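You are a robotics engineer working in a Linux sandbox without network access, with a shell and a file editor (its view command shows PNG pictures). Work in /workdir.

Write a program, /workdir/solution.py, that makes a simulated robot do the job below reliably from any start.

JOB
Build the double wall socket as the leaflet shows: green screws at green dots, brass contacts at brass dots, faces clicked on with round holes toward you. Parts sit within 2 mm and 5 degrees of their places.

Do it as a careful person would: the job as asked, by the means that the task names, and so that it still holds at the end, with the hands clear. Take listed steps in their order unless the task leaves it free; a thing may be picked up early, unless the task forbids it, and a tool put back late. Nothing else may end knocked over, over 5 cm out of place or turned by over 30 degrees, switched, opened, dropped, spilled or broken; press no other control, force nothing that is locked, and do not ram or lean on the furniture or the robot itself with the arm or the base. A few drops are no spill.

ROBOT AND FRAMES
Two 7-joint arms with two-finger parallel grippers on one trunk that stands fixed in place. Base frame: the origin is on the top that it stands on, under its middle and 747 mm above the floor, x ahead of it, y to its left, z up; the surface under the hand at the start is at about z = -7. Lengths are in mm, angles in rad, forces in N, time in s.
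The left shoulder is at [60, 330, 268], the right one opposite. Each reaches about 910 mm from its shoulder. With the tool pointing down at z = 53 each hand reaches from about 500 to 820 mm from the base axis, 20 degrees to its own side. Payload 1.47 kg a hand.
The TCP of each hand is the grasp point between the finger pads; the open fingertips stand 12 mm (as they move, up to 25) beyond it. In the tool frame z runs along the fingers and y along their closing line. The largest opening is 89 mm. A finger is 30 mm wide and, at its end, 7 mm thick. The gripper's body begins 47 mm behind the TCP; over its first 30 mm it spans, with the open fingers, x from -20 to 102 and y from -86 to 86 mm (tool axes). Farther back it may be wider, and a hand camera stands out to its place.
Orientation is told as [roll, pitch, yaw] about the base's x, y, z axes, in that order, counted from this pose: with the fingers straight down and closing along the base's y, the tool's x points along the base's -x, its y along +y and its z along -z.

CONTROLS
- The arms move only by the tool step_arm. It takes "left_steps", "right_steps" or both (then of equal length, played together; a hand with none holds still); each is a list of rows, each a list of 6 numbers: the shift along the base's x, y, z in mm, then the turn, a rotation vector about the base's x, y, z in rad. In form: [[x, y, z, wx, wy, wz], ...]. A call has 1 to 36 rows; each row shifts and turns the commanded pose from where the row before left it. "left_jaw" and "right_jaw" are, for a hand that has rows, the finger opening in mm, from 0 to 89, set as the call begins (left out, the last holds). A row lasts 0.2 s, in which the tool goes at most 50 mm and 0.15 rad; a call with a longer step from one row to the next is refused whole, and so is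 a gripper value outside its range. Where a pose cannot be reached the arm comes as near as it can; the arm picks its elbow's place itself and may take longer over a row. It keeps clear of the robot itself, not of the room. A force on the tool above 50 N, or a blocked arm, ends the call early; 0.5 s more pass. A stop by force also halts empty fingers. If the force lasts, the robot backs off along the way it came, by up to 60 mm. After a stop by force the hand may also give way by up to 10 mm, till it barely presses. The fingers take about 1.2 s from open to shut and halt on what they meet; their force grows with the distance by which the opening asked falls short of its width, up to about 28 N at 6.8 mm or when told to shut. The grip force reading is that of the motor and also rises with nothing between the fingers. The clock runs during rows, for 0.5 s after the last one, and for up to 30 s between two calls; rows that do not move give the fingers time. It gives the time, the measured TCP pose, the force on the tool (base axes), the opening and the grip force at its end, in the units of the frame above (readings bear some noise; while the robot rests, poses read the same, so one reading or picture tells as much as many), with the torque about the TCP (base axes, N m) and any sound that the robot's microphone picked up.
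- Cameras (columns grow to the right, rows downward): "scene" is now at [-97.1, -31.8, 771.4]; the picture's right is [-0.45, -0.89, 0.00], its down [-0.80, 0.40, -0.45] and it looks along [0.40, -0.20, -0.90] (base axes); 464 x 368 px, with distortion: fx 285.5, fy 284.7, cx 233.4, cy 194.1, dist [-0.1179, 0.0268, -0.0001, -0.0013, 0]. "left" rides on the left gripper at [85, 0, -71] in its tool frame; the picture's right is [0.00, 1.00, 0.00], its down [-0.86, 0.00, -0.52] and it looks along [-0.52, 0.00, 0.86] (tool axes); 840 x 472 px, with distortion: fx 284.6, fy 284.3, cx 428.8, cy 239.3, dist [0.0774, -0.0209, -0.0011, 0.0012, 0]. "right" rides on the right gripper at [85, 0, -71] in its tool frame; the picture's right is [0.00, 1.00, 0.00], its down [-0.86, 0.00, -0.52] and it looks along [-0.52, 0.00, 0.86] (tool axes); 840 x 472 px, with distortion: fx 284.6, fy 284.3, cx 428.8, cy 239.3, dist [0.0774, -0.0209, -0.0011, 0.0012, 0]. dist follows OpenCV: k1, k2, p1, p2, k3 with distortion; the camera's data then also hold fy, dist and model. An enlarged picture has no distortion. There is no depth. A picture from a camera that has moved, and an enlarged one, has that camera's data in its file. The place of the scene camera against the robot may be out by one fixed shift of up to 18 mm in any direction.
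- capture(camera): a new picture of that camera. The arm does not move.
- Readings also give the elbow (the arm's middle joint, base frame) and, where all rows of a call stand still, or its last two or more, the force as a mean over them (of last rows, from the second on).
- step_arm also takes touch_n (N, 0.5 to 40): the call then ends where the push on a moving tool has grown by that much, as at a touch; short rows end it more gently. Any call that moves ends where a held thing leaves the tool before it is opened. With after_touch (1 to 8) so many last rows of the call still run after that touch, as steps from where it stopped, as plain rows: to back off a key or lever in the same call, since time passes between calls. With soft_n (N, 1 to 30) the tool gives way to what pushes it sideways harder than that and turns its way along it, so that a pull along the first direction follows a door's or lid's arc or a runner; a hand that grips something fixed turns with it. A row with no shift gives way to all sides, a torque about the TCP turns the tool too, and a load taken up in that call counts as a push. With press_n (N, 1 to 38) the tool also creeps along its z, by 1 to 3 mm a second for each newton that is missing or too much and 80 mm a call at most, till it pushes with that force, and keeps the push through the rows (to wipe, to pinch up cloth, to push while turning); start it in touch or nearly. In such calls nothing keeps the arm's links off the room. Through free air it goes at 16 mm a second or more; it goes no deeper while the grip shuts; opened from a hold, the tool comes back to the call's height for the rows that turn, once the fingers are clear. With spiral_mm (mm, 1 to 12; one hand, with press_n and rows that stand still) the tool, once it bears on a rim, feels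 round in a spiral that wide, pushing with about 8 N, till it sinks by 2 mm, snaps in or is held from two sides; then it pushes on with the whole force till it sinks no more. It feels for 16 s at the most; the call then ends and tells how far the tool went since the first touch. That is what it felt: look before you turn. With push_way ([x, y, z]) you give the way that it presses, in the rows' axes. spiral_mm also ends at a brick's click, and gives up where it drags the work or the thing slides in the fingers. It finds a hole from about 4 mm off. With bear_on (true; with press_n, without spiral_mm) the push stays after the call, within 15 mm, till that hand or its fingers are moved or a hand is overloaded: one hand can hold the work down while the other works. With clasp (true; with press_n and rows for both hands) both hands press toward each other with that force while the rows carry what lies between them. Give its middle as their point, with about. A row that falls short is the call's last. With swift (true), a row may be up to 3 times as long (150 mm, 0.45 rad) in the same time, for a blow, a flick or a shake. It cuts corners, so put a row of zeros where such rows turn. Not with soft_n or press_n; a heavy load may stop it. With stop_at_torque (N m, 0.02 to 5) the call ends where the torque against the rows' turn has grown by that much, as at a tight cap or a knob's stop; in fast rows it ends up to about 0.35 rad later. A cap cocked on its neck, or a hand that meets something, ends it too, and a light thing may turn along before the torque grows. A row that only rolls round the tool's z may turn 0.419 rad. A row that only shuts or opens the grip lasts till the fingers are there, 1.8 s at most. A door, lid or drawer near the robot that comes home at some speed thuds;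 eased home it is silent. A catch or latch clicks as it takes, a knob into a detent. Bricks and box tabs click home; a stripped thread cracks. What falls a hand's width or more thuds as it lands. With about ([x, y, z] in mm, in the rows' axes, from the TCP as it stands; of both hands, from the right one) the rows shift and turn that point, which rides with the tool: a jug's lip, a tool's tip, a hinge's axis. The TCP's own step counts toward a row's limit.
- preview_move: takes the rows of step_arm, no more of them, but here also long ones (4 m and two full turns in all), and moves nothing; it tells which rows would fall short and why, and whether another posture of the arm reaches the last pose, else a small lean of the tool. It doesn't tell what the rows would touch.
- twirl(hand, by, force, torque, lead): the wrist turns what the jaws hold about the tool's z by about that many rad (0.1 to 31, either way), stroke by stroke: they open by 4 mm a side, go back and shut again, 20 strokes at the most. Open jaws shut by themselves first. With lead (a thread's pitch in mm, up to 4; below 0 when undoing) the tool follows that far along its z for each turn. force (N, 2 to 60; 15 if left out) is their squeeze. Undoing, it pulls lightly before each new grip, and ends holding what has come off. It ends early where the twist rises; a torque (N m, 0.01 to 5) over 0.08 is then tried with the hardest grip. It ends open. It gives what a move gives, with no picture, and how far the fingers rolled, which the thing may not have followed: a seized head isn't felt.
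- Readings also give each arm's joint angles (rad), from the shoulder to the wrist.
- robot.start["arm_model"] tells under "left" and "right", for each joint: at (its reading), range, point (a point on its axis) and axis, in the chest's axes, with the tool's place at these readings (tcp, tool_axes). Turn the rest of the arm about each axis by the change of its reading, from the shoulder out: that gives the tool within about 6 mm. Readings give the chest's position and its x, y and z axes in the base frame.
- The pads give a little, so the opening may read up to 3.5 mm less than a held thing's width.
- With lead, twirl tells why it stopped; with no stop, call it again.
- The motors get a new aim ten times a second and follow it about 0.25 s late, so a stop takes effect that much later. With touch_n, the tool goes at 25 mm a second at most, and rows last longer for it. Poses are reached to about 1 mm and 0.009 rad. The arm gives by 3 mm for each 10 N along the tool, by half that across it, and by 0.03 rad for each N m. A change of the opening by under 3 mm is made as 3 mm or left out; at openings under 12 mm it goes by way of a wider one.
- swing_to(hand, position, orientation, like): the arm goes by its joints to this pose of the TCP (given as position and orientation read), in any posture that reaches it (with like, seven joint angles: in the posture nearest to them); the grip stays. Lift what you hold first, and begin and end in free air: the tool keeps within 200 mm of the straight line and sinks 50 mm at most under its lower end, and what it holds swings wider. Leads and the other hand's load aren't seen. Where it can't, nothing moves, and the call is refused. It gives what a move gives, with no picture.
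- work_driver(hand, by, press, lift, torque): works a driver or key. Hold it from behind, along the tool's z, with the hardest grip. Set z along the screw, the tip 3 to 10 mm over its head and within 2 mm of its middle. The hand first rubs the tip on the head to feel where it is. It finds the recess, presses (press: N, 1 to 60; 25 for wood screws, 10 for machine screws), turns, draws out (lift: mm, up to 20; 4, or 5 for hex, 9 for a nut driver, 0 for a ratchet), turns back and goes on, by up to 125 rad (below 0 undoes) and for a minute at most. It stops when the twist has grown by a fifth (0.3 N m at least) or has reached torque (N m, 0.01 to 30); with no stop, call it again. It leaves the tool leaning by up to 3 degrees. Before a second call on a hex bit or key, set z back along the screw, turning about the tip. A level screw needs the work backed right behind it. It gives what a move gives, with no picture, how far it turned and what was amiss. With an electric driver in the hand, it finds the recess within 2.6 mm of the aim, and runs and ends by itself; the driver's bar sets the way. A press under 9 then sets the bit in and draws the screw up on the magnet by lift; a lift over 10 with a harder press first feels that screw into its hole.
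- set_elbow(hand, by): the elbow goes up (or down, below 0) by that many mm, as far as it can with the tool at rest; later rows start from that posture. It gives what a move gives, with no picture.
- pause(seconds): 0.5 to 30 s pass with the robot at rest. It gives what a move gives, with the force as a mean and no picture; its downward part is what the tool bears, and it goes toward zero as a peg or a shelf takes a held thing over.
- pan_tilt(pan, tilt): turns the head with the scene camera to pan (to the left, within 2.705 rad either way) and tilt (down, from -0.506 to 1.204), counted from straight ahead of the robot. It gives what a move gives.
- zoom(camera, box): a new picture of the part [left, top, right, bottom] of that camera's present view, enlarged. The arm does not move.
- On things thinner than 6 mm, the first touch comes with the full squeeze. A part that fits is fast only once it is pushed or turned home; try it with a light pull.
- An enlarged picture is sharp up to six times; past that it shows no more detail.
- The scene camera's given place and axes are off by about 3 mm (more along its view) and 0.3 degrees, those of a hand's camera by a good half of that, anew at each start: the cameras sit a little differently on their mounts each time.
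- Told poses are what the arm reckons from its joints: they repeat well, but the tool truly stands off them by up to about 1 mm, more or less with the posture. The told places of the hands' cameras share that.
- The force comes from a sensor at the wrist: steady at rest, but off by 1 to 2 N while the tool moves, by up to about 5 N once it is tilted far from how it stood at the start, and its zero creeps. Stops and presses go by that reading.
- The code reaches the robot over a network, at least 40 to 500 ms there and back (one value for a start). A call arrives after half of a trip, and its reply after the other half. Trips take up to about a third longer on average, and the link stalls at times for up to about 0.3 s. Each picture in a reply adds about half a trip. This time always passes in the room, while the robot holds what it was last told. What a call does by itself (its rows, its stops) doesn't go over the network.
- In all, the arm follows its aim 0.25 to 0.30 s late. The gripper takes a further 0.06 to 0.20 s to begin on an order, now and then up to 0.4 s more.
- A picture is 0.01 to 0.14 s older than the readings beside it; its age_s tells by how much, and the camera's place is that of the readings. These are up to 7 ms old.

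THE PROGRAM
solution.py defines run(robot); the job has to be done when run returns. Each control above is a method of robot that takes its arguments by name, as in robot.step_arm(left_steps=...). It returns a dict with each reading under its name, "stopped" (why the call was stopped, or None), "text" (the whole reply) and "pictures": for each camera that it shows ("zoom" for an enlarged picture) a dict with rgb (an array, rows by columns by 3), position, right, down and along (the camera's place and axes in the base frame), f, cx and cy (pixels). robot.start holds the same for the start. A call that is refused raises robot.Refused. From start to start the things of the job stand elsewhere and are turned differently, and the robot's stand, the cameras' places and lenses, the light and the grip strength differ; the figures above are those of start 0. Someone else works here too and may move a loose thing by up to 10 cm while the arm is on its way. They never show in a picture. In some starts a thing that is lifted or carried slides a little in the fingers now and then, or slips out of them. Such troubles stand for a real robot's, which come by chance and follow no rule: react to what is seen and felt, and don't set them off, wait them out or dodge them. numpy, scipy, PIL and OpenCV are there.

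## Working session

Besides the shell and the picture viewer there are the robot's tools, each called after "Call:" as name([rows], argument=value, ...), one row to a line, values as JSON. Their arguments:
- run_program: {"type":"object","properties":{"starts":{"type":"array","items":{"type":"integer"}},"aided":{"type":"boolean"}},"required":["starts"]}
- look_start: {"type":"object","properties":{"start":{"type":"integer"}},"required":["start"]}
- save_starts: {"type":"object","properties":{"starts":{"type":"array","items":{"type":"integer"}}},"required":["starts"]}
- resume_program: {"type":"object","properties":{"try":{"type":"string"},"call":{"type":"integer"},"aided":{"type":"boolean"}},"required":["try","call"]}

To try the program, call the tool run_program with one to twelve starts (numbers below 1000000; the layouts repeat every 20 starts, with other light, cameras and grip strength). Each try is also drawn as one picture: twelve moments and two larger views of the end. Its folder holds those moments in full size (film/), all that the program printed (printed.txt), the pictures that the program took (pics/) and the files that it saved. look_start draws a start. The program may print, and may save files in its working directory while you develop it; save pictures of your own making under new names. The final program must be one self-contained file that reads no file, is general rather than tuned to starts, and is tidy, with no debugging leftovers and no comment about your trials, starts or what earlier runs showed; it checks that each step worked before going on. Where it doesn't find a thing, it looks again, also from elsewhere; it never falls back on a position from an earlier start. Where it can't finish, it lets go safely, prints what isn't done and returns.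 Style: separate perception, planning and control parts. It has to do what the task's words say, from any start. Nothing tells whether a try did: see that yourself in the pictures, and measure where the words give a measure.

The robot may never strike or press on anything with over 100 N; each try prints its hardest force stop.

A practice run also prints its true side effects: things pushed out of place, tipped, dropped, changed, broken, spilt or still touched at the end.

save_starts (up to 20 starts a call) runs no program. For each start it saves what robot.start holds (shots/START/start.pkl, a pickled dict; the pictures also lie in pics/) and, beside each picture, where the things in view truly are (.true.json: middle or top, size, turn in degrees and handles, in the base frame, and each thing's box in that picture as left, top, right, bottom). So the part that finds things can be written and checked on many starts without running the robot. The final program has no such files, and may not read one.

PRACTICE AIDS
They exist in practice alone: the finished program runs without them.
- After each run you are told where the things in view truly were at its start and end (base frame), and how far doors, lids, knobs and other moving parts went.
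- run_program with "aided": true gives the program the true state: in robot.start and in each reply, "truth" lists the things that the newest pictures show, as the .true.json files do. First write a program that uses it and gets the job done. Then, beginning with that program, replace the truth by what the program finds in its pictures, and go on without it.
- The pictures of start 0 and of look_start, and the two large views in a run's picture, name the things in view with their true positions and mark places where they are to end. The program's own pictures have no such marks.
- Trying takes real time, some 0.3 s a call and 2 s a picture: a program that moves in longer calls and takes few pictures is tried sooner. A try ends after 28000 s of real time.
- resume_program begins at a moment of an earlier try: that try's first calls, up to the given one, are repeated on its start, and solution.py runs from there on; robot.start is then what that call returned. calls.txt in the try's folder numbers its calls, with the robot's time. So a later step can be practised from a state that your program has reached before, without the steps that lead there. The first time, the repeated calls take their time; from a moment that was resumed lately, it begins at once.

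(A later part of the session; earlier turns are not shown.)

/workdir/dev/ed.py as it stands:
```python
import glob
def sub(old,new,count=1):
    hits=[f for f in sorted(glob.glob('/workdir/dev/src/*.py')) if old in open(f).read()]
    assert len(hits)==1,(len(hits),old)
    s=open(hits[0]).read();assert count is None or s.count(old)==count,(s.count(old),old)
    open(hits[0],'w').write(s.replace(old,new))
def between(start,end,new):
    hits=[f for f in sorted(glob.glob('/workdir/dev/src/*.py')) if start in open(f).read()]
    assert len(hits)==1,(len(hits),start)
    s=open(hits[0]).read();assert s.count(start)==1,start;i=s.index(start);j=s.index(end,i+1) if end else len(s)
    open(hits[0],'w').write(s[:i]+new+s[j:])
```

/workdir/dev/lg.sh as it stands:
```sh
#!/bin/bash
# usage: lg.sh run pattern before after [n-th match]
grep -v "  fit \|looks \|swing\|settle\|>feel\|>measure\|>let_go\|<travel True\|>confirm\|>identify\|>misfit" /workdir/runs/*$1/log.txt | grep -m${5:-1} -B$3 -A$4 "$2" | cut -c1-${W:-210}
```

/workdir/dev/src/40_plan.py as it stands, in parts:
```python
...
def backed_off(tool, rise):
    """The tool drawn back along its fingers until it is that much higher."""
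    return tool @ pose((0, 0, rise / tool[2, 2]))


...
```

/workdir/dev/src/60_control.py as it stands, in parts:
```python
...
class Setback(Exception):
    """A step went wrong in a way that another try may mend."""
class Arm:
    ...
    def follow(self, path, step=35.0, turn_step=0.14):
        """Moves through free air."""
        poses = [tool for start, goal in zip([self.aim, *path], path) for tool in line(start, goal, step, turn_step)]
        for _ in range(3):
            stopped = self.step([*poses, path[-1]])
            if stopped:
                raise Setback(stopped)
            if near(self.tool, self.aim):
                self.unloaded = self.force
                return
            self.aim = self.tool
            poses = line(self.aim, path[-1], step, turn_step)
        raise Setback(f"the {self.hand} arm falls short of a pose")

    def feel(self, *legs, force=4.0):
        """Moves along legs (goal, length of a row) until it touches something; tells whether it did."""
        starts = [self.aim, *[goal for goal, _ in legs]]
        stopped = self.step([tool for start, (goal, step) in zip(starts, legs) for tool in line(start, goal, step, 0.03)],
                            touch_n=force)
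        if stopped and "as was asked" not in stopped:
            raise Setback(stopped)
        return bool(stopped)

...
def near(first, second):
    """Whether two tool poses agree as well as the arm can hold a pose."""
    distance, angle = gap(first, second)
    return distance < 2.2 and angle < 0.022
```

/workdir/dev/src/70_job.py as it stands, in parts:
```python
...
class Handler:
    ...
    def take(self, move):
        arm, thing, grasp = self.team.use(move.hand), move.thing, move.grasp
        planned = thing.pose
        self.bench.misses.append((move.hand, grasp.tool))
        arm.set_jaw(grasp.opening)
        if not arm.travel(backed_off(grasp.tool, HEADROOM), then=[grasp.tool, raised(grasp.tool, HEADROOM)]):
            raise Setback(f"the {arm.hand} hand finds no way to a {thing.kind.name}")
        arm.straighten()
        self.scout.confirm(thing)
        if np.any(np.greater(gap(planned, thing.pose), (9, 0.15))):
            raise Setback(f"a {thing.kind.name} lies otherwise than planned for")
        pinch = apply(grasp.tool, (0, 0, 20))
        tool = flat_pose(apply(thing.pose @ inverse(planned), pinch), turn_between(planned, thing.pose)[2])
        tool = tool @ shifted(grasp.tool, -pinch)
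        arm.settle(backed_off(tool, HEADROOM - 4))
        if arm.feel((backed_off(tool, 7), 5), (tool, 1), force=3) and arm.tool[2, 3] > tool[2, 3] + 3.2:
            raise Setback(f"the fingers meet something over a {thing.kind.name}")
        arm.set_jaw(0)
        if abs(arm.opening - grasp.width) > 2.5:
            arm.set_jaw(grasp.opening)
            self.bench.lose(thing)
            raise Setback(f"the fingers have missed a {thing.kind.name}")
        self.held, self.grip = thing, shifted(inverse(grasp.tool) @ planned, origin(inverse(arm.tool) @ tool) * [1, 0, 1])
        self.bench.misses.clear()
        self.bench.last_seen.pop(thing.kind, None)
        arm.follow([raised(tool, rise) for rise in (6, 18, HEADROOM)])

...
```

```bash
cd /workdir/dev; cat src/20_fit.py src/30_find.py
```

```text
# ======================================================================================================================
# Perception
# ======================================================================================================================

class View:
    """An undistorted picture with the pose of its camera and the (shape, pose) bodies that screen part of it."""

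    def __init__(self, picture, camera, screens=()):
        self.rgb = np.asarray(picture["rgb"], np.float32)
        self.camera, self.screens = camera, screens
        self.focal = picture["f"]
        self.centre = np.array([picture["cx"], picture["cy"]])

    def project(self, points):
        local = apply(inverse(self.camera), points)
        return self.focal * local[..., :2] / np.maximum(local[..., 2:], 1.0) + self.centre

    def contains(self, pixels, margin=3):
        return ((pixels >= margin) & (pixels < np.array(self.rgb.shape[1::-1]) - 1 - margin)).all(-1)

    def on_level(self, pixels, height):
        """Where the rays through these pixels meet a level plane."""
        pixels = np.asarray(pixels, float)
        rays = np.insert((pixels - self.centre) / self.focal, 2, 1.0, axis=-1) @ self.camera[:3, :3].T
        return origin(self.camera) + rays * (height - self.camera[2, 3]) / np.minimum(rays[..., 2:], -1e-3)

    def sees(self, points, bodies=()):
        """For each point, whether it is in the picture and behind neither the screens nor these further bodies."""
        seen = self.contains(self.project(points))
        for shape, place in [*self.screens, *bodies]:
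            if seen.any():
                local = inverse(place)
                seen[seen] = ~shape.hides(apply(local, origin(self.camera)), apply(local, points[seen]))
        return seen

    def tone(self, name, points):
        """For a table (rows, columns) of points, how much each looks like a colour class; zero outside the picture."""
        pixels = self.project(points)
        return look_up(self.tones[name], pixels) * self.contains(pixels, 0)

    @cached_property
    def tones(self):
        return tones(self)

    @cached_property
    def smooth(self):
        return cv2.GaussianBlur(self.rgb, (0, 0), 0.8)

    @cached_property
    def slopes(self):
        return [cv2.Sobel(self.smooth, -1, *order, scale=1 / 8) for order in ((1, 0), (0, 1))]

    @cached_property
    def grain(self):
        return float(np.median(np.linalg.norm(self.slopes[0][::3, ::3], axis=-1))) + 0.1


def camera_pose(picture):
    return frame_of(picture["position"], [picture["right"], picture["down"], picture["along"]])


def zoom_box(lens, points):
    """A box of the raw picture, in its proportions, round points given in the camera's frame."""
    size = np.array(lens["rgb"].shape[1::-1])
    rays = np.clip(points[:, :2] / np.maximum(points[:, 2:], 1.0), -1.5, 1.5)
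    square = np.minimum((rays ** 2).sum(1, keepdims=True), 2.5)
    pixels = lens["f"] * rays * (1 + lens["dist"][0] * square + lens["dist"][1] * square ** 2) + [lens["cx"], lens["cy"]]
    half = size / 2 * np.clip(((np.ptp(pixels, axis=0) + 24) / size).max(), 1 / 6, 1)
    centre = np.clip((pixels.min(0) + pixels.max(0)) / 2, half, size - half)
    return [int(round(value)) for value in (*(centre - half), *(centre + half))]


def look_up(image, pixels):
    return cv2.remap(image, pixels.astype(np.float32), None, cv2.INTER_LINEAR, borderMode=cv2.BORDER_REPLICATE)


class EdgeScan:
    """The picture edges that lie across a shape's visible lines, and how the lines move with the shape's pose."""

    def __init__(self, view, shape, place, screens, reach, most):
        local, tangents = shape.edges
        points = apply(place, local)
        along = view.project(points + 0.01 * tangents @ place[:3, :3].T) - view.project(points)
        self.scale = view.focal / max(apply(inverse(view.camera) @ place, shape.middle)[2], 30.0)
        chosen = np.flatnonzero(np.linalg.norm(along, axis=1) > 0.003 * self.scale)
        chosen = chosen[view.sees(points[chosen], [*screens, (shape, place)])]
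        self.chosen = chosen = np.sort(np.random.default_rng(0).permutation(chosen)[:most])
        if not len(chosen):
            return
        self.pixels = view.project(points[chosen])
        along = unit(along[chosen])
        self.normals = along[:, ::-1] * [1, -1]
        nudges = np.diag([1e-2] * 3 + [1e-4] * 3)
        self.jacobian = np.stack([((view.project(apply(place @ pose(d[:3], d[3:]), local[chosen])) - self.pixels)
                                   * self.normals).sum(1) / d.sum() for d in nudges], axis=1)
        self.reach = int(np.clip(reach * self.scale, 6, 120))
        self.find_peaks(view, along)

    def find_peaks(self, view, along):
        """Tables (line point, offset) of the nearest edge's place and its distinctness from 0 to 1."""
        offsets = np.arange(-self.reach, self.reach + 1)
        grid = self.pixels[:, None] + offsets[:, None] * self.normals[:, None]
        dx, dy = [np.mean([look_up(slope, grid + side * along[:, None]) for side in (-1.5, 0, 1.5)], axis=0)
                  for slope in view.slopes]
        across, lengthwise = [np.linalg.norm(dx * way[:, :1, None] + dy * way[:, 1:, None], axis=-1)
                              for way in (self.normals, along)]
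        before, after = np.roll(across, 1, 1), np.roll(across, -1, 1)
        clear = np.maximum(across - 1.2 * lengthwise - 1.3 * view.grain, 0)
        weight = clear / (clear + view.grain + 0.012 * look_up(view.smooth, grid).mean(-1))
        peak = (across > before) & (across >= after) & (weight > 0.2)
        peak[:, [0, -1]] = False
        place = offsets + np.where(peak, 0.5 * (after - before) / np.maximum(2 * across - before - after, 1e-6), 1e3)
        index = np.arange(len(offsets))
        lower = np.maximum.accumulate(np.where(peak, index, -10000), axis=1)
        upper = np.minimum.accumulate(np.where(peak, index, 10000)[:, ::-1], axis=1)[:, ::-1]
        nearest = np.where(index - lower < upper - index, lower, upper).clip(0, index[-1])
        self.peak_place = np.take_along_axis(place, nearest, 1).astype(np.float32)
        self.peak_weight = np.take_along_axis(weight * peak, nearest, 1).astype(np.float32)

    def match(self, twists, width):
        """For each trial twist: where the line points ought to lie, and how much each one counts."""
        moved = (twists @ self.jacobian.T).astype(np.float32)
        cell = np.arange(len(self.chosen)), (moved + self.reach + 0.5).astype(int).clip(0, 2 * self.reach)
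        aim = self.peak_place[cell]
        miss = (aim - moved) / max(width * self.scale, 0.9)
        return aim, self.peak_weight[cell] * np.exp(-0.5 * np.minimum(miss * miss, 50))


@dataclass
class Guess:
    pose: np.ndarray
    spread: tuple  # the expected error along and about the axes
    depth: float = 0.0  # a further error along the line of sight
    axes: np.ndarray = field(default_factory=pose)


@dataclass
class Fit:
    pose: np.ndarray
    support: float  # the share of the visible lines that the picture confirms
    count: int  # the number of visible line points


def fit_pose(view, shape, guess, screens=(), trials=240):
    """Lays a shape's lines on the edges in a picture; screens are (shape, pose) bodies that may stand in the way.

    Many trial poses are drawn to the nearest edges and the best supported one is kept.
    """
    sight = np.r_[unit(origin(guess.pose) - origin(view.camera)), 0, 0, 0]
    errors = np.vstack([np.diag(guess.spread) @ np.kron(np.eye(2), guess.axes[:3, :3].T), guess.depth * sight])
    errors = errors @ np.kron(np.eye(2), guess.pose[:3, :3])
    size = np.linalg.norm([*np.multiply(guess.spread, np.repeat([1, shape.radius / 2], 3)), guess.depth / 6])
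    stiffness = 6.0 * np.linalg.inv(errors.T @ errors)
    random = np.random.default_rng(1)
    fit = Fit(guess.pose, 0.0, 0)
    for share, number, most in ((1.0, trials, 260), (0.3, trials // 3, 320), (0.0, 1, 900)):
        scan = EdgeScan(view, shape, fit.pose, screens, 2.2 * size * share + 1, most)
        if len(scan.chosen) < 12:
            return Fit(fit.pose, 0.0, 0)
        products = (scan.jacobian[:, :, None] * scan.jacobian[:, None]).reshape(-1, 36)
        home = twist_of(inverse(fit.pose) @ guess.pose)
        twists = random.normal(size=(number, 7)) @ errors * share
        twists[0] = 0
        for width in np.geomspace(np.clip(0.25 * size * share, 0.25, 1.2), 0.13, 8):
            aim, weight = scan.match(twists, width)
            normal = (weight @ products).reshape(-1, 6, 6) + stiffness
            twists = np.linalg.solve(normal, ((weight * aim) @ scan.jacobian + stiffness @ home)[..., None])[..., 0]
        supports = scan.match(twists, 0.2)[1].mean(1)
        best = np.argmax(supports - 0.0005 * ((twists - home) @ stiffness * (twists - home)).sum(1))
        fit = Fit(fit.pose @ pose(twists[best, :3], twists[best, 3:]), float(supports[best]), len(scan.chosen))
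    return fit


def fit_either(view, shape, likely, unlikely, screens=()):
    """The fit from the likely guess, unless the picture clearly speaks for the other one."""
    first, second = [fit_pose(view, shape, guess, screens) for guess in (likely, unlikely)]
    return second if second.support > first.support + 0.07 else first

def ramp(values, low, high):
    return np.clip((values - low) / (high - low), 0, 1)


def distance_from(mask):
    return cv2.distanceTransform((mask == 0).astype(np.uint8), cv2.DIST_L2, 5)


def tones(view):
    """For each colour class, how much each pixel belongs to it. Brightness is taken against the blue table's."""
    red, green, blue = cv2.split(view.smooth)
    warmth = (red - blue) / (red + blue + 10)
    table = ramp(warmth, -0.26, -0.44) * ramp(blue - green, 0, 8)
    level = (red + green + blue) / 3 / (np.median(blue[table > 0.9]) if (table > 0.9).mean() > 0.01 else 130)
    lit, plain = ramp(level, 0.1, 0.25), (1 - table) * ramp(warmth, 0.33, 0.23)
    ink = cv2.morphologyEx(level, cv2.MORPH_BLACKHAT, np.ones((9, 9))) * plain
    return {"table": table,
            "plain": plain,
            "dark": plain * ramp(level, 1.1, 0.6),
            "light": plain * ramp(level, 0.55, 0.9),
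            "grey": plain * ramp(warmth, 0.14, 0.06) * ramp(level, 1.65, 1.35),
            "print": plain * ramp(cv2.blur(ink, (41, 41)), 0.03, 0.06),
            "warm": lit * ramp(warmth, 0.13, 0.25),
            "golden": ramp(warmth, 0.0, 0.6),
            "silver": ramp(warmth, 0.6, 0.0),
            "brass": np.maximum(ramp(warmth, 0.0, 0.2), ramp(level, 1.15, 1.4)),
            "green": ramp((green - red) / (green + red + 10), 0.06, 0.2) * ramp(green - 0.75 * blue, 0, 8)}


def level_grid(low, high, cell):
    """Points (row, column, 3) at zero height, with x along the columns and y along the rows."""
    return np.dstack(np.meshgrid(np.arange(low[0], high[0], cell), np.arange(low[1], high[1], cell), [0.0]))


CELL = 2.0
UPRIGHT = 0


@lru_cache(maxsize=None)
def resting_poses(shape):
    """The ways a shape can lie on a level top at zero height, with its middle over the origin; upright comes first."""
    planes = np.unique(ConvexHull(shape.corners).equations.round(3), axis=0)
    downs = [-UP]
    for plane in planes:
        height = -(plane[:3] @ shape.middle + plane[3])
        others = planes[planes[:, :3] @ plane[:3] < 0.95]
        margins = -(others @ [*(shape.middle + height * plane[:3]), 1])
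        steady = (margins > 0.09 * height * np.linalg.norm(np.cross(others[:, :3], plane[:3]), axis=1)).all()
        if steady and (np.array(downs) @ plane[:3]).max() < 0.95:
            downs.append(plane[:3])
    poses = [pose(turn=Rotation.align_vectors([-UP], [down])[0].as_rotvec()) @ pose(-shape.middle) for down in downs]
    return [raised(place, -apply(place, shape.corners)[:, 2].min()) for place in poses]


def nearest_rest(shape, place):
    return int(np.argmax([place[2, :3] @ rest[2, :3] for rest in resting_poses(shape)]))


def turned(shape, place, turn):
    """The pose turned about the shape's middle by a rotation vector in base axes."""
    middle = apply(place, shape.middle)
    return pose(middle, turn) @ shifted(place, -middle)


def set_down(shape, place, floor, eye):
    """The pose laid on its nearest resting side and slid along the line of sight until it lies on a floor."""
    up = place[:3, :3] @ resting_poses(shape)[nearest_rest(shape, place)][2, :3]
    place = turned(shape, place, unit(np.cross(up, UP)) * np.arccos(min(up[2], 1)))
    sight = apply(place, shape.middle) - eye
    return shifted(place, sight * (floor - apply(place, shape.corners)[:, 2].min()) / sight[2])


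@lru_cache(maxsize=None)
def stencil(shape):
    """Two heights, and the masks of a shape's plan at these heights and of a band round it."""
    reach = CELL * np.ceil((shape.radius + 8) / CELL)
    grid = level_grid((-reach, -reach), (reach + 1, reach + 1), CELL)
    bottom = shape.corners[:, 2].min()
    heights = np.linspace(0.4, np.ptp(shape.corners[:, 2]) - 0.4, 20)
    solid = np.array([shape.distance(grid.reshape(-1, 3) + UP * (bottom + height)) < 0.5 for height in heights])
    solid = solid.reshape(20, *grid.shape[:2])
    outside = distance_from(solid.any(0)) * CELL
    masks = [solid[:3].any(0), solid[-4:].any(0), (outside > 2.5) & (outside < 7.5)]
    return (heights[1], heights[-2]), [(mask / mask.sum()).astype(np.float32) for mask in masks]


def spot(view, kind, floor):
    """Rough poses at which the colours in a picture fit a thing that stands upright at this height, the best first."""
    shape, eye = kind.shape, origin(view.camera)
    heights, masks = stencil(shape)
    rows, columns = view.rgb.shape[:2]
    ground = view.on_level([(0, 0), (columns, 0), (0, rows), (columns, rows)], floor)[:, :2]
    reach = 1.15 * (eye[2] - floor) + shape.radius
    grid = level_grid(np.maximum(ground.min(0), eye[:2] - reach), np.minimum(ground.max(0), eye[:2] + reach), CELL)
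    low, high = [view.tone(kind.tone, grid + UP * (floor + height)) for height in heights]
    layers = [0.5 * low, 0.5 * high, -np.minimum(low, high)]
    yaws = np.arange(0, 180, 7.5)
    turns = [cv2.getRotationMatrix2D((len(masks[0]) // 2,) * 2, -yaw, 1) for yaw in yaws]
    scores = np.array([sum(cv2.filter2D(layer, -1, cv2.warpAffine(mask, turn, mask.shape))
                           for layer, mask in zip(layers, masks)) for turn in turns])
    best = scores.max(0) * view.contains(view.project(grid + UP * floor))
    found = []
    while best.max() > 0.55 and len(found) < 12:
        cell = np.unravel_index(best.argmax(), best.shape)
        yaw = np.radians(yaws[scores[:, cell[0], cell[1]].argmax()])
        found.append(flat_pose(grid[cell] + UP * floor, yaw) @ resting_poses(shape)[UPRIGHT])
        best[level_gap(grid, grid[cell]) < 0.7 * shape.radius] = 0
    return found


class Trawl:
    """A search for a thing that may lie on any side and on top of others, by its lines and colour in a picture.

    Lines that known bodies account for count less. Each attitude is laid on a few tiles and slid across them.
    """
    WAYS = 12  # directions of lines that are told apart
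    TILE = 55.0

    def __init__(self, view, kind, centre, bodies):
        self.view, self.shape, self.centre = view, kind.shape, centre
        self.scale = view.focal / np.linalg.norm(centre - origin(view.camera))
        self.stride = max(1, round(1.8 * self.scale))
        self.half = int(0.55 * self.TILE * self.scale / self.stride) + 1
        tone = (view.tones[kind.tone] + view.tones[kind.proof]) / 2
        maps = np.array([*self.line_maps(bodies), tone - 0.7 * cv2.blur(tone, (int(50 * self.scale),) * 2)])
        size = 2 * self.half + 1
        maps = np.pad(maps[:, ::self.stride, ::self.stride], ((0, 0), (size, size), (size, size)))
        self.windows = np.lib.stride_tricks.sliding_window_view(maps, (size, size), (1, 2))

    def way_of(self, dx, dy):
        return np.arctan2(dy, dx) * self.WAYS / PI

    def line_maps(self, bodies):
        """For each direction, how near each pixel is to a line that runs that way."""
        view = self.view
        strongest = np.argmax(np.hypot(*view.slopes), axis=-1)[..., None]
        gain = 40 / (view.grain + 0.012 * view.smooth.mean(-1))
        dx, dy = [np.take_along_axis(slope, strongest, -1)[..., 0] * gain for slope in view.slopes]
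        lines, ways = cv2.Canny(dx.astype(np.int16), dy.astype(np.int16), 40, 80, L2gradient=True) > 0, self.way_of(-dy, dx)
        strokes = np.empty((0, 2, 2))
        for shape, place in bodies:
            points, tangents = shape.edges
            ends = view.project(apply(place, np.stack([points - 1.5 * tangents, points + 1.5 * tangents], axis=1)))
            strokes = np.vstack([strokes, ends[view.sees(apply(place, points), bodies)]])
        maps = []
        for way in range(self.WAYS):
            mask = lines & (np.abs(np.sin((ways - way) * PI / self.WAYS)) < 0.2)
            like = np.abs(np.sin((self.way_of(*(strokes[:, 1] - strokes[:, 0]).T) - way) * PI / self.WAYS)) < 0.4
            new = cv2.polylines(mask.astype(np.uint8), strokes[like].round().astype(np.int32), False, 0, round(2 * self.scale) + 1)
            maps.append(sum(weight * np.exp(-0.5 * np.minimum(distance_from(found) / (1.6 * self.scale), 8) ** 2)
                            for weight, found in ((0.4, mask), (0.6, new))))
        return np.float32(maps - 0.4 * np.mean(maps, axis=0))

    def slide(self, place, points, tangents):
        """The best score of the shape, which shows these line points, within the tile round a pose, and the pose."""
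        view = self.view
        pixels = view.project(apply(place, points))
        along = view.project(apply(place, points + tangents)) - pixels
        ways = self.way_of(*along.T).round().astype(int) % self.WAYS
        apart = np.unique((pixels // (4 * self.scale)) @ [1e2, 1e6] + ways, return_index=True)[1]
        apart = apart[np.linalg.norm(along[apart], axis=1) > 0.5 * self.scale]
        pixels = np.vstack([pixels[apart], view.project(apply(place, self.shape.surface[0][:20]))])
        cells = np.clip((pixels / self.stride).round().astype(int) + self.half + 1, 0, np.array(self.windows.shape[2:0:-1]) - 1)
        weights = np.float32([1 / (len(apart) + 15)] * len(apart) + [0.011] * 20)
        scores = np.tensordot(weights, self.windows[[*ways[apart], *[self.WAYS] * 20], cells[:, 1], cells[:, 0]], 1)
        shift = (np.array(np.unravel_index(scores.argmax(), scores.shape)[::-1]) - self.half) * self.stride
        middle = apply(place, self.shape.middle)
        return scores.max(), shifted(place, view.on_level(view.project(middle) + shift, middle[2]) - middle)

    def catch(self, rolls):
        """Rough poses of the shape as it lies rolled by one of these angles, each after its score."""
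        view, shape, found = self.view, self.shape, []
        points, tangents = [np.random.default_rng(0).permutation(table)[:240] for table in shape.edges]
        tiles = view.project(self.centre) + block((-1, 0, 1), (-1, 0, 1), [0])[:, :2] * self.TILE * self.scale
        bare = cv2.blur(view.tones["table"], (int(1.2 * self.TILE * self.scale),) * 2)
        tiles = tiles[look_up(bare, tiles[None])[0] < 0.985]
        for roll, yaw in itertools.product(rolls, np.arange(0, 2 * PI, 4.5 / shape.radius)):
            lying = flat_pose((0, 0, 0), yaw) @ pose(turn=(roll, 0, 0)) @ pose(-shape.middle)
            lying = raised(lying, -apply(lying, shape.corners)[:, 2].min())
            for tile in tiles:
                places = [shifted(lying, view.on_level(tile, self.centre[2] + height)) for height in (3, 22)]
                seen = ~shape.hides(apply(inverse(places[0]), origin(view.camera)), points)
                found += [self.slide(place, points[seen], tangents[seen]) for place in places]
        return sorted(found, key=lambda item: -item[0])[:1000]


def clusters(view, shape, found):
    """Sorts scored poses by where they show in a picture. Gives for each place its best score and a few unlike poses."""
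    probes = np.vstack([shape.middle, shape.surface[0][:40]])
    groups = []
    for score, place in found:
        plan = view.on_level(view.project(apply(place, probes)), 0.0)
        group = next((group for group in groups if level_gap(group[2][0][0], plan[0]) < 12), None)
        if group is None:
            groups.append((score, [place], [plan]))
        elif len(group[1]) < 8 and level_gap(plan, group[2]).max(1).min() > 4:
            group[1].append(place)
            group[2].append(plan)
    return [group[:2] for group in groups]


def tone_share(view, tone, shape, place, bodies):
    """How much what is seen of a shape is of a colour class."""
    points, normals = shape.surface
    points = apply(place, points[:600])
    facing = (normals[:600] @ place[:3, :3].T * unit(origin(view.camera) - points)).sum(1)
    weights = np.maximum(facing, 0) * view.sees(points, [*bodies, (shape, place)])
    return float(view.tone(tone, points[None])[0] @ weights / max(weights.sum(), 1e-6))


def mark_evidence(view, kind, place):
    """From -1 to 1: whether the part's mark is seen where this pose puts it rather than where half a turn would."""
    if kind.mark is None or tilt_of(place) > 0.6:
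        return 0.5
    tone, points = kind.mark
    points = (np.array(points)[:, None] + block(0.7, 0.7, [0])).reshape(-1, 3)
    here, there = [view.tone(tone, apply(place @ flat_pose((0, 0, 0), yaw), points)[None]).mean() for yaw in (0, PI)]
    return float(here - there)


def fit_lying(view, kind, guess, floor, bodies):
    """Fits a thing that most likely rests on this floor. A contact is too small for a picture to tell its distance."""
    if floor is None:
        return fit_pose(view, kind.shape, guess, bodies)
    x, y, *_, yaw = guess.spread
    resting = Guess(set_down(kind.shape, guess.pose, floor, origin(view.camera)),
                    (x, y, 0.1 if kind in CONTACTS else 0.6, 0.002, 0.002, yaw))
    return fit_either(view, kind.shape, resting, guess, bodies)


def looks_right(view, kind, fit, bodies, known):
    """Whether outline, colour and mark are those of this kind. Less is asked of a thing that is known to lie there."""
    tone, share, mark = (kind.tone, 0.25, -0.2) if known else (kind.proof, 0.5, 0.2)
    return (fit.support > (0.38 if kind is TRAY else 0.5) and fit.count > 60 and mark_evidence(view, kind, fit.pose) > mark
            and tone_share(view, tone, kind.shape, fit.pose, bodies) > share)


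def recognise(view, kind, guesses, floor, bodies, known=False):
    """The fit of a thing of this kind that explains most of what is seen about these guesses, or None."""
    fits = [fit_lying(view, kind, guess, floor, bodies) for guess in guesses]
    return max((fit for fit in fits if looks_right(view, kind, fit, bodies, known)),
               key=lambda fit: (fit.support - 0.3) * fit.count ** 0.5, default=None)


def find_leaflets(view, table):
    """The poses of the leaflets in a picture: printed white sheets that rise from the table along a straight edge."""
    grid = level_grid((250, -1200), (950, 900), 6.0) + UP * table
    foot = grid[view.tone("table", grid - [5, 0, 0]) * view.tone("light", grid + [5, 0, 0]) > 0.5]
    foot = foot[::1 + len(foot) // 500]
    across = np.linspace(-200, 200, 11)
    probes = [("table", [(-10, y, 0) for y in across]), ("light", [(4, y, 7) for y in across]),
              ("table", [(4, y, 7) for y in (-240, -225, 225, 240)]),
              ("print", [(0.56 * z, y, z) for y in across[1::2] for z in (50, 125, 200)])]
    places = np.array([flat_pose(point, yaw) for point in foot for yaw in np.linspace(-0.6, 0.6, 31)]).reshape(-1, 4, 4)
    if not len(places):
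        return []
    scores = np.ones(len(places))
    for tone, points in probes:
        points = np.array(points) @ places[:, :3, :3].transpose(0, 2, 1) + places[:, None, :3, 3]
        scores *= np.where(view.contains(view.project(points)), view.tone(tone, points), 0.75).mean(1)
    found = []
    while scores.max() > 0.45:
        found.append(places[scores.argmax()])
        scores[np.linalg.norm(places[:, :3, 3] - origin(found[-1]), axis=1) < 350] = 0
    return found


@dataclass(eq=False)
class Thing:
    kind: Kind
    pose: np.ndarray
    step: Step = None  # in which it has been built in

    @property
    def body(self):
        return self.kind.shape, self.pose

    @property
    def middle(self):
        return apply(self.pose, self.kind.shape.middle)

    @property
    def corners(self):
        return apply(self.pose, self.kind.shape.corners)

    def plan_gaps(self, points):
        """How far each point is from the thing's outline as seen from above; negative within it."""
        sides = ConvexHull(self.corners[:, :2]).equations
        return (np.atleast_2d(points)[:, :2] @ sides[:, :2].T + sides[:, 2]).max(1)

    def plan_gap(self, points):
        return self.plan_gaps(points).min()


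class Bench:
    """What is known of the table and the things on it."""
    CORNERS = (-150, -900), (800, 900)
    LEVELS = (0, 10, 20)  # heights over the table at which empty space is mapped

    def __init__(self):
        self.table = -6.0  # a first guess, until the jig has been measured
        self.leaflets, self.things = [], []
        self.last_seen = {}  # for a kind, where one of its parts was lost, until that has been taken again
        self.misses = []  # the (hand, tool pose) of the grasps that have failed since the last good one
        self.snapped = False  # whether something has been heard to snap in the present step
        self.grid = level_grid(*self.CORNERS, CELL)
        self.empty = np.zeros((len(self.LEVELS), *self.grid.shape[:2]), bool)

    def all_of(self, kind):
        return [thing for thing in self.things if thing.kind is kind]

    def loose(self, kind):
        return [thing for thing in self.all_of(kind) if not thing.step]

    def built_in(self):
        return [thing for thing in self.things if thing.step]

    def missing(self):
        return [kind for kind, count in KIT.items() if len(self.all_of(kind)) < count]

    def to_do(self):
        return [step for step in STEPS if all(thing.step is not step for thing in self.things)]

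    @property
    def jig(self):
        return self.all_of(JIG)[0]

    def tray_under(self, thing):
        return next((tray for tray in self.all_of(TRAY) if thing.kind in CONTACTS and tray.plan_gap(thing.middle) < 0), None)

    def floor_under(self, thing):
        """The height that a thing most likely rests at. The jig has none: it is what tells the table's height."""
        tray = self.tray_under(thing)
        return tray.pose[2, 3] if tray else None if thing.kind is JIG else self.table

    def round(self, thing, reach=60.0):
        """The (shape, pose) of the other things round a thing."""
        return [other.body for other in self.things
                if other is not thing and level_gap(other.middle, thing.middle) < reach + other.kind.shape.radius]

    def put(self, thing, place):
        """Gives a thing a new pose; what lies in the jig or the tray goes along."""
        change = place @ inverse(thing.pose)
        for other in [other for other in self.things if self.tray_under(other) is thing or other.step and thing.kind is JIG]:
            other.pose = change @ other.pose
        thing.pose = place
        if thing.kind is JIG:
            self.table = apply(place, (0, 0, JIG.shape.corners[:, 2].min()))[2]

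    def ground(self, thing, eye):
        """Slides a thing along the line of sight until it rests on what is known to be under it, if that is near."""
        step = unit(eye - thing.middle) * 0.5
        points = np.vstack([thing.corners, apply(thing.pose, thing.kind.shape.surface[0][:300])])
        for count in range(-10, 60):
            moved = points + count * step
            gaps = [shape.distance(apply(inverse(place), moved)).min() for shape, place in self.round(thing)]
            if min([moved[:, 2].min() - self.table, *gaps]) > -0.5:
                thing.pose = shifted(thing.pose, count * step) if count > -10 else thing.pose
                return

    def lose(self, thing):
        self.things.remove(thing)
        self.last_seen.setdefault(thing.kind, thing.middle)

    def forget_loose(self):
        self.things = self.all_of(JIG) + self.built_in()

    def tall_bodies(self):
        """The leaflets, and the wall that runs behind them square to the jig."""
        bodies = [(LEAFLET, place) for place in self.leaflets]
        for jig in self.all_of(JIG) if bodies else ():
            behind = max(apply(inverse(jig.pose) @ place, LEAFLET.corners)[:, 0].max() for place in self.leaflets)
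            bodies.append((WALL, jig.pose @ pose((behind, 0, 0))))
        return bodies

    def note_surroundings(self, view):
        """Maps the space through which this picture shows the table, and keeps the leaflets that don't stand in it."""
        for empty, level in zip(self.empty, self.LEVELS):
            points = self.grid + UP * (self.table + level)
            steep = level_gap(points, origin(view.camera)) < 1.2 * (view.camera[2, 3] - self.table)
            empty |= steep & (view.tone("table", points) > 0.7)
        self.leaflets += [place for place in find_leaflets(view, self.table)
                          if all(gap(place, known)[0] > 25 for known in self.leaflets)]
        room, footprint = self.room(), level_grid((40, -150), (180, 160), 20).reshape(-1, 3)
        self.leaflets = [place for place in self.leaflets if np.mean(room(apply(place, footprint)) > 0) < 0.15]

    def room(self):
        """A function that gives for points their level distance from all that isn't bare table; negative on that."""
        bare = self.empty.all(0)
        distances = (distance_from(~bare) - distance_from(bare)) * CELL
        return lambda points: look_up(distances, (points[None, :, :2] - self.CORNERS[0]) / CELL)[0]
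```

```bash
cd /workdir/dev; ls ../runs | tail -30; ls ../runs/*020_start71; sed -n 330,338p ../runs/*020_start71/calls.txt | cut -c1-400; sed -n 206,212p ../runs/*020_start78/calls.txt | cut -c1-400
```

```text
019_start42
019_start44
019_start46
019_start47
019_start48
019_start52
019_start54
019_start55
020_start60
020_start62
020_start63
020_start64
020_start65
020_start66
020_start67
020_start69
020_start71
020_start78
021_start63
022_start78
023_start66
024_start0
024_start1
025_start63
026_start0
026_start2
026_start20
026_start40
026_start42
026_start62
calls.txt
film
film.png
log.txt
pics
printed.txt
solution.py
views.pkl
330 586.2 s preview_move
331 586.5 s preview_move
332 593.4 s step_arm
333 593.6 s zoom
334 595.1 s step_arm
335 596.5 s step_arm
336 597.8 s step_arm
337 599.6 s step_arm
338 601.3 s step_arm
206 363.3 s zoom
207 363.6 s zoom
208 366.0 s step_arm
209 369.3 s step_arm
210 370.7 s step_arm
211 372.1 s step_arm
212 373.8 s step_arm
```

```bash
cd /workdir; cat > solution.py <<'E'
def run(robot):
    print(robot.start["text"][:1200]); print(repr(robot.start.get("stopped"))); print([k for k in robot.start])
E
```

```text
(no output)
```

Call:
resume_program(try="020_start71", call=334)

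```text
start 71: the program ran to its end; ended at 595 s after 0 calls; force stops 0; side effects: ws face2 is still touched; picture: runs/027_start71/film.png
truly, at the start (base frame, mm): socket bracket middle [146.0, 201.0, 8.0], turned 39.0 degrees; socket back middle [382.0, 433.0, 5.0], turned 137.0 degrees; brass contact middle [254.0, -94.0, 12.0], turned 3.0 degrees; tinned contact middle [258.0, -154.0, 12.0], turned 3.0 degrees; socket bracket middle [335.0, 301.0, 8.0], turned 180.0 degrees; socket back middle [369.0, 147.0, 5.0], turned 126.0 degrees; brass contact middle [256.0, -124.0, 12.0], turned 3.0 degrees; tinned contact middle [260.0, -184.0, 12.0], turned 3.0 degrees; wall plate middle [269.0, -320.0, 12.0], turned -107.0 degrees; socket face middle [353.0, -242.0, 7.0], turned 6.0 degrees; socket face middle [206.0, 395.0, 7.0], turned 131.0 degrees; leaflet middle [588.0, 136.0, 130.0], turned -89.0 degrees; zinc bracket middle [401.0, -364.0, 8.0], turned 28.0 degrees; zinc bracket middle [289.0, -408.0, 8.0], turned 96.0 degrees
truly, at the end (base frame, mm): socket bracket middle [277.0, 37.0, 20.0], turned 3.0 degrees; socket back middle [273.0, 89.0, 19.0], turned 3.0 degrees; brass contact middle [277.0, 42.0, 24.0], turned 3.0 degrees; tinned contact middle [277.0, 32.0, 24.0], turned 3.0 degrees; socket bracket middle [273.0, 89.0, 20.0], turned 3.0 degrees; socket back middle [277.0, 37.0, 19.0], turned 3.0 degrees; brass contact middle [272.0, 94.0, 24.0], turned 3.0 degrees; tinned contact middle [272.0, 84.0, 24.0], turned 3.0 degrees; wall plate middle [540.0, -281.0, 0.0], turned 138.0 degrees; socket face middle [273.0, 89.0, 33.0], turned 4.0 degrees; socket face middle [260.0, 210.0, 50.0], turned 3.0 degrees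; leaflet middle [588.0, 136.0, 130.0], turned -89.0 degrees
time_s: 595.1
left_position: [119.8, 709.7, 369.5]
left_orientation: [0.007, 0.004, -1.565]
left_ft_force: [0.2, 0.3, 0.4]
left_moment: [-0.04, 0.02, 0.0]
left_opening: 14.0
left_grasp_force: 0.0
left_joint angles: [-0.929, -0.344, -0.394, 1.951, -0.124, 1.504, 0.283]
left_elbow: [12.2, 300.0, 560.0]
right_position: [258.2, 210.1, 68.3]
right_orientation: [0.0, 0.272, -3.082]
right_ft_force: [0.1, -0.3, -0.2]
right_moment: [0.05, 0.01, 0.02]
right_opening: 34.0
right_grasp_force: 28.0
right_joint angles: [0.995, 0.529, 0.332, 1.861, -0.62, 0.778, 1.665]
right_elbow: [150.1, -160.9, 496.0]
right hand out of reach, approached as far as the arm can: row 3 (row 3: the arm would meet the other arm; short by 4.0 mm and 0.0 rad)
right joints allow a turn about the tool's z of: [1.047, -0.524]
chest position: [-0.2, -0.2, 268.0]
chest axes: [[1.0, 0.0, 0.0], [0.0, 1.0, 0.0], [0.0, 0.0, 1.0]]
head pan, tilt: [-0.049, 1.162]
None
['stopped', 'text', 'time_s', 'left_position', 'left_orientation', 'left_ft_force', 'left_moment', 'left_opening', 'left_grasp_force', 'left_joint angles', 'left_elbow', 'right_position', 'right_orientation', 'right_ft_force', 'right_moment', 'right_opening', 'right_grasp_force', 'right_joint angles', 'right_elbow', 'right hand out of reach, approached as far as the arm can', "right joints allow a turn about the tool's z of", 'chest position', 'chest axes', 'head pan, tilt', 'pictures', 'arm_model']
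```

Call:
resume_program(try="020_start78", call=209)

```text
start 78: the program ran to its end; ended at 369 s after 0 calls; force stops 0; side effects: none; picture: runs/028_start78/film.png
truly, at the start (base frame, mm): socket bracket middle [250.0, 67.0, 2.0], turned -23.0 degrees; socket back middle [144.0, -42.0, 0.0], turned 165.0 degrees; brass contact middle [268.0, -220.0, 7.0], turned -4.0 degrees; tinned contact middle [263.0, -280.0, 7.0], turned -4.0 degrees; socket bracket middle [398.0, 176.0, 2.0], turned -152.0 degrees; socket back middle [143.0, 244.0, 0.0], turned 140.0 degrees; brass contact middle [265.0, -250.0, 7.0], turned -4.0 degrees; tinned contact middle [261.0, -310.0, 7.0], turned -4.0 degrees; wall plate middle [441.0, 26.0, 1.0], turned 174.0 degrees; socket face middle [335.0, -418.0, 1.0], turned 102.0 degrees; socket face middle [421.0, 295.0, 1.0], turned -44.0 degrees; leaflet middle [638.0, -101.0, 125.0], turned -96.0 degrees
truly, at the end (base frame, mm): socket bracket middle [308.0, -93.0, 14.0], turned -4.0 degrees; socket back middle [311.0, -41.0, 13.0], turned -4.0 degrees; brass contact middle [268.0, -220.0, 7.0], turned -4.0 degrees; tinned contact middle [263.0, -280.0, 7.0], turned -4.0 degrees; socket bracket middle [311.0, -41.0, 14.0], turned -4.0 degrees; socket back middle [307.0, -94.0, 13.0], turned -4.0 degrees; brass contact middle [265.0, -250.0, 7.0], turned -4.0 degrees; tinned contact middle [261.0, -310.0, 7.0], turned -4.0 degrees; wall plate middle [281.0, 260.0, -5.0], turned 86.0 degrees; socket face middle [335.0, -418.0, 1.0], turned 102.0 degrees; socket face middle [421.0, 295.0, 1.0], turned -44.0 degrees; zinc bracket middle [304.0, -533.0, 2.0], turned 78.0 degrees; zinc bracket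 middle [425.0, -527.0, 2.0], turned 10.0 degrees; leaflet middle [638.0, -101.0, 125.0], turned -96.0 degrees; zinc bracket middle [423.0, -618.0, 2.0], turned -176.0 degrees
time_s: 369.3
left_position: [119.8, 710.0, 370.3]
left_orientation: [0.005, 0.005, -1.573]
left_ft_force: [-0.3, -0.1, 0.1]
left_moment: [0.02, -0.04, 0.0]
left_opening: 39.2
left_grasp_force: 0.0
left_joint angles: [-0.777, -0.368, -0.51, 1.948, -0.173, 1.511, 0.321]
left_elbow: [-3.0, 303.8, 557.9]
right_position: [268.6, -219.7, 43.4]
right_orientation: [-0.003, 0.002, -0.077]
right_ft_force: [0.1, -0.2, -0.4]
right_moment: [0.04, 0.01, 0.01]
right_opening: 16.0
right_grasp_force: 0.0
right_joint angles: [-1.489, 1.855, 1.651, 2.927, -1.553, 1.869, -1.635]
right_elbow: [134.9, -607.1, 190.0]
right hand out of reach, approached as far as the arm can: row 9 (row 9: the arm would meet the robot's body; short by 4.0 mm and 0.0 rad)
right joints allow a turn about the tool's z of: [0.0, -1.396]
chest position: [0.1, 0.0, 268.1]
chest axes: [[1.0, 0.0, 0.0], [0.0, 1.0, 0.0], [0.0, 0.0, 1.0]]
head pan, tilt: [-0.122, 1.126]
None
['stopped', 'text', 'time_s', 'left_position', 'left_orientation', 'left_ft_force', 'left_moment', 'left_opening', 'left_grasp_force', 'left_joint angles', 'left_elbow', 'right_position', 'right_orientation', 'right_ft_force', 'right_moment', 'right_opening', 'right_grasp_force', 'right_joint angles', 'right_elbow', 'right hand out of reach, approached as far as the arm can', "right joints allow a turn about the tool's z of", 'chest position', 'chest axes', 'head pan, tilt', 'pictures', 'arm_model']
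```

```bash
cd /workdir/dev; python3 - <<'E'
from ed import *
sub('''        """Moves along legs (goal, length of a row) until it touches something; tells whether it did."""''',
'''        """Moves along legs (goal, length of a row) until it touches something or can get no farther."""''')
sub('''            raise Setback(stopped)
        return bool(stopped)
''','''            raise Setback(stopped)
        if not stopped and not near(self.tool, self.aim):
            self.aim = self.tool
''')
sub('''        if arm.feel((backed_off(tool, 7), 5), (tool, 1), force=3) and arm.tool[2, 3] > tool[2, 3] + 3.2:
            raise Setback(f"the fingers meet something over a {thing.kind.name}")''',
'''        arm.feel((backed_off(tool, 7), 5), (tool, 1), force=3)
        if arm.tool[2, 3] > tool[2, 3] + 3.2:
            raise Setback(f"the fingers don't get down round a {thing.kind.name}")''')
E
W=230 ./lg.sh 020_start66 ">install wall" 2 130
```

```text
 368  573.9 v72    <misfit None face rel [-1.23, 0.55, -0.0, -0.0, -0.02, 0.26]
 368  573.9 v72   <secure True 
 368  573.9 v72  >install wall plate(0, 0, 26.5)
 368  573.9 v72   >take left wall plate@[463.17, -216.52, 2.69, -0.09, 9.92, 125.59] tool[460.47, -212.82, 28.88, -0.09, 9.92, 125.59] w21.4 o35.4 c-1.82 ->[323.12, -91.69, 31.31, -0.03, 0.06, 3.05]
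 369  575.4 v72    >travel [455.11, -205.47, 80.88, -179.91, -9.92, -54.41]
 373  581.4 v73     <identify 0.9163954257965088 wall plate@[463.14, -216.15, 2.88, -0.02, 10.14, 125.54]
 373  581.4 v73    <confirm None wall plate@[463.14, -216.15, 2.88, -0.02, 10.14, 125.54] table -7.2
 375  587.3 v73    <feel False tool [461.5, -211.7, 28.7, 0.11, 10.03, 125.59] off [ 1.1   0.75 -0.35] F [-0.5  0.   0.9] o 35.2
 377  590.1 v73   >insert wall plate(0, 0, 26.5)
 377  590.1 v73    >travel [322.31, -91.72, 70.77, -179.97, -0.06, -176.95] (56, 3) .
 380  594.9 v74    <measure_grip [-0.67, 0.07, 25.81, 179.99, -0.03, -179.98] 
 380  594.9 v74    <measure_work None jig [324.2, -92.0, 4.68, 0.01, 0.04, 2.88] brac[-0.54, 0.16] brac[-0.5, 0.57] back[-0.61, 0.68] back[-0.94, 0.51] bras[-0.86, 0.61] bras[-1.11, -0.06] tinn[-0.44, 0.73] tinn[-1.09, 0.49] face[
 382  598.3 v74    <feel True tool [322.9, -91.8, 64.6, 0.11, -0.11, 3.27] off [ 0.29  0.03 -0.01] F [-0.2 -0.1  1.3] o 21.6
 383  599.0 v74       p [323.0, -91.9, 64.5] [-0.9, 0.5, 3.5]
 384  599.8 v74       p [323.0, -92.2, 64.5] [-1.2, 1.5, 5.9]
 386  601.0 v75    <measure_grip [-0.82, -0.16, 25.71, 179.97, -0.03, 179.97] 
 386  601.0 v75    <measure_work None jig [324.22, -92.11, 4.62, 0.0, 0.04, 2.87] brac[-0.54, 0.16] brac[-0.5, 0.57] back[-0.61, 0.68] back[-0.94, 0.51] bras[-0.86, 0.61] bras[-1.11, -0.06] tinn[-0.44, 0.73] tinn[-1.09, 0.49] face
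 388  604.1 v75    <feel True tool [322.3, -92.5, 64.7, 0.11, -0.11, 3.44] off [-0.26 -0.66  0.03] F [-0.1  0.2  1.5] o 21.6
 389  604.9 v75       p [322.4, -92.6, 64.6] [-0.6, 1.1, 3.6]
 390  605.6 v75       p [322.4, -92.7, 64.6] [-1.2, 2.3, 6.1]
 392  606.8 v76    <measure_grip [-1.04, -0.13, 25.59, 179.98, -0.05, -179.95] 
 392  606.8 v76    <measure_work None jig [324.46, -92.09, 4.67, 0.01, 0.05, 2.85] brac[-0.54, 0.16] brac[-0.5, 0.57] back[-0.61, 0.68] back[-0.94, 0.51] bras[-0.86, 0.61] bras[-1.11, -0.06] tinn[-0.44, 0.73] tinn[-1.09, 0.49] fac
 394  610.0 v76    <feel True tool [322.0, -93.0, 64.6, 0.23, -0.11, 2.92] off [ 0.07 -0.31 -0.01] F [-0.2  0.6  1.6] o 21.6
 395  610.8 v76       p [322.0, -93.1, 64.5] [-0.8, 1.3, 3.5]
 396  611.6 v76       p [322.0, -93.1, 64.5] [-1.1, 2.4, 5.8]
 398  612.8 v77    <measure_grip [-0.86, -0.11, 25.54, 179.97, -0.05, -179.89] 
 398  612.8 v77    <measure_work None jig [324.24, -91.89, 4.65, 0.0, 0.04, 2.86] brac[-0.54, 0.16] brac[-0.5, 0.57] back[-0.61, 0.68] back[-0.94, 0.51] bras[-0.86, 0.61] bras[-1.11, -0.06] tinn[-0.44, 0.73] tinn[-1.09, 0.49] face
 400  616.4 v77    <feel True tool [323.6, -92.5, 64.6, 0.11, -0.11, 2.92] off [ 0.31 -0.23  0.01] F [0.  0.3 1.2] o 21.6
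 401  617.1 v77       p [323.6, -92.6, 64.5] [-0.6, 1.3, 3.2]
 402  617.9 v77       p [323.7, -92.5, 64.5] [-0.6, 0.6, 4.6]
 403  618.7 v77       p [323.7, -92.6, 64.5] [-1.9, 2.2, 8.7]
 405  619.9 v78    <measure_grip [-0.62, -0.29, 25.6, 179.97, -0.04, -179.89] 
 405  619.9 v78    <measure_work None jig [324.21, -92.24, 4.62, 0.01, 0.06, 2.9] brac[-0.54, 0.16] brac[-0.5, 0.57] back[-0.61, 0.68] back[-0.94, 0.51] bras[-0.86, 0.61] bras[-1.11, -0.06] tinn[-0.44, 0.73] tinn[-1.09, 0.49] face
 407  623.4 v78    <feel True tool [323.4, -91.8, 64.6, 0.11, -0.11, 2.92] off [ 0.21 -0.24 -0.01] F [0.3 0.4 1.2] o 21.6
 408  624.1 v78       p [323.4, -91.9, 64.5] [-0.3, 1.3, 3.3]
 409  624.9 v78       p [323.4, -91.8, 64.5] [-0.3, 0.2, 4.7]
 411  626.1 v79    <measure_grip [-0.66, -0.19, 25.49, 179.98, -0.05, -179.88] 
 411  626.1 v79    <measure_work None jig [324.22, -92.1, 4.67, 0.01, 0.06, 2.89] brac[-0.54, 0.16] brac[-0.5, 0.57] back[-0.61, 0.68] back[-0.94, 0.51] bras[-0.86, 0.61] bras[-1.11, -0.06] tinn[-0.44, 0.73] tinn[-1.09, 0.49] face
 413  629.4 v79    <feel True tool [323.3, -92.4, 64.5, 0.17, -0.11, 2.92] off [0.2  0.25 0.  ] F [-0.4  0.4  1.2] o 21.6
 414  630.2 v79       p [323.3, -92.5, 64.4] [-1.1, 0.9, 3.4]
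 415  631.0 v79       p [323.3, -92.5, 64.4] [-1.6, 2.2, 5.7]
 417  632.1 v80    <measure_grip [-0.74, -0.4, 25.44, 179.98, -0.06, -179.87] 
 417  632.1 v80    <measure_work None jig [324.35, -92.19, 4.69, 0.01, 0.05, 2.87] brac[-0.54, 0.16] brac[-0.5, 0.57] back[-0.61, 0.68] back[-0.94, 0.51] bras[-0.86, 0.61] bras[-1.11, -0.06] tinn[-0.44, 0.73] tinn[-1.09, 0.49] fac
 419  635.5 v80    <feel True tool [321.8, -92.2, 64.5, 0.17, -0.11, 2.92] off [ 0.18 -0.17 -0.  ] F [-0.3  0.2  1.1] o 21.6
 420  636.3 v80       p [321.8, -92.3, 64.4] [-0.7, 1.0, 3.5]
 421  637.1 v80       p [321.9, -92.3, 64.4] [-1.5, 2.1, 5.8]
 423  638.3 v81    <measure_grip [-0.66, 0.01, 25.42, 179.99, -0.05, -179.98] 
 423  638.3 v81    <measure_work None jig [324.11, -91.93, 4.67, 0.01, 0.04, 2.88] brac[-0.54, 0.16] brac[-0.5, 0.57] back[-0.61, 0.68] back[-0.94, 0.51] bras[-0.86, 0.61] bras[-1.11, -0.06] tinn[-0.44, 0.73] tinn[-1.09, 0.49] fac
 425  641.8 v81    <feel True tool [325.0, -92.2, 64.9, 0.23, -0.11, 2.92] off [ 0.11 -0.11 -0.  ] F [-0.1  0.2  1.8] o 21.6
 426  642.6 v81       p [325.1, -92.2, 64.8] [-0.7, 0.9, 3.7]
 427  643.4 v81       p [325.1, -92.2, 64.8] [-1.1, 1.9, 6.1]
 428  644.6 v81    !insert the wall plate doesn't go into its seat
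 428  644.6 v81   >free_hand
 430  647.7 v81    >lay_down .
 430  647.7 v81     >travel [279.32, 209.95, 70.09, 179.99, 0.05, -177.1] (56, 3) .
 433  652.2 v82     <measure_grip [-0.53, -0.05, 25.56, 179.99, -0.04, 179.97] 
 434  657.6 v82     <feel True tool [279.5, 209.8, 19.8, 0.11, -0.11, 2.86] off [ 0.04 -0.2  -0.  ] F [-0.2  0.3  1.4] o 21.6
 436  660.4 v82   >take left wall plate@[280.08, 209.83, -5.76, 0.1, -0.07, 2.89] tool[280.04, 209.78, 20.84, 0.1, -0.07, 2.89] w21.4 o35.4 c-1.83 ->[323.8, -92.02, 31.17, 0.01, 0.04, 2.75]
 437  661.4 v82    >travel [279.98, 209.68, 72.84, 179.9, 0.07, -177.11]
 440  663.0 v83     <identify 0.9088292717933655 wall plate@[280.52, 210.11, -6.98, 0.01, -0.01, 2.79]
 440  663.0 v83    <confirm None wall plate@[280.52, 210.11, -6.98, 0.01, -0.01, 2.79] table -7.3
 442  669.3 v83    <feel False tool [280.6, 210.2, 19.5, 0.11, -0.11, 2.86] off [ 0.07  0.1  -0.1 ] F [0.2 0.1 0.9] o 35.5
 444  672.0 v83   >insert wall plate(0, 0, 26.5)
 444  672.0 v83    >travel [324.02, -92.02, 71.4, 179.99, -0.04, -177.25] (56, 3) .
 447  676.5 v84    <measure_grip [0.3, -0.04, 26.54, 180.0, -0.01, -179.96] 
 447  676.5 v84    <measure_work None jig [324.11, -92.1, 4.64, 0.0, 0.06, 2.88] brac[-0.54, 0.16] brac[-0.5, 0.57] back[-0.61, 0.68] back[-0.94, 0.51] bras[-0.86, 0.61] bras[-1.11, -0.06] tinn[-0.44, 0.73] tinn[-1.09, 0.49] face[
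 449  680.0 v84    <feel True tool [324.4, -91.9, 64.8, 0.11, -0.11, 2.86] off [0.25 0.13 0.  ] F [-0.1  0.9  1.2] o 21.6
 451  682.6 v84   >secure wall plate@[324.15, -91.9, 38.26, 0.11, -0.1, 2.82] wall plate(0, 0, 26.5)
 451  682.6 v84    >press_on wall plate@[324.15, -91.9, 38.26, 0.11, -0.1, 2.82] 20
 454  688.8 v84     <feel True tool [324.5, -92.2, 62.6, 0.11, -0.0, 2.86] off [ 0.35 -0.27  0.  ] F [ 0.2 -0.2  1.6] o 0.0
 455  689.6 v84        p [324.6, -92.3, 62.5] [-0.5, 0.5, 3.7]
 456  690.3 v84        p [324.6, -92.4, 62.5] [-0.9, 1.4, 5.9]
 457  691.1 v84        p [324.7, -92.5, 62.5] [-1.8, 1.5, 9.3]
 458  691.9 v84        p [324.8, -92.5, 62.5] [-1.0, 2.0, 11.1]
 459  692.7 v84        p [324.8, -92.5, 62.5] [-1.1, 1.3, 12.2]
 460  693.4 v84        p [324.8, -92.4, 62.4] [-1.2, 2.7, 16.0]
 461  694.2 v84        p [324.8, -92.4, 62.4] [-1.2, 1.8, 17.2]
 464  697.4 v85     <measure_work None jig [324.2, -91.93, 4.65, -0.0, 0.04, 2.9] brac[-0.54, 0.16] brac[-0.5, 0.57] back[-0.61, 0.68] back[-0.94, 0.51] bras[-0.86, 0.61] bras[-1.11, -0.06] tinn[-0.44, 0.73] tinn[-1.09, 0.49] face
 464  697.4 v85    <misfit None wall plate rel [-0.38, 0.64, 0.52, -0.03, -0.11, 0.28]
 464  697.4 v85   <secure True 
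 464  697.4 v85  >free_hand
 466  700.8 v85  >travel [119.73, 710.11, 370.0, 180.0, 0.0, 90.0]
```

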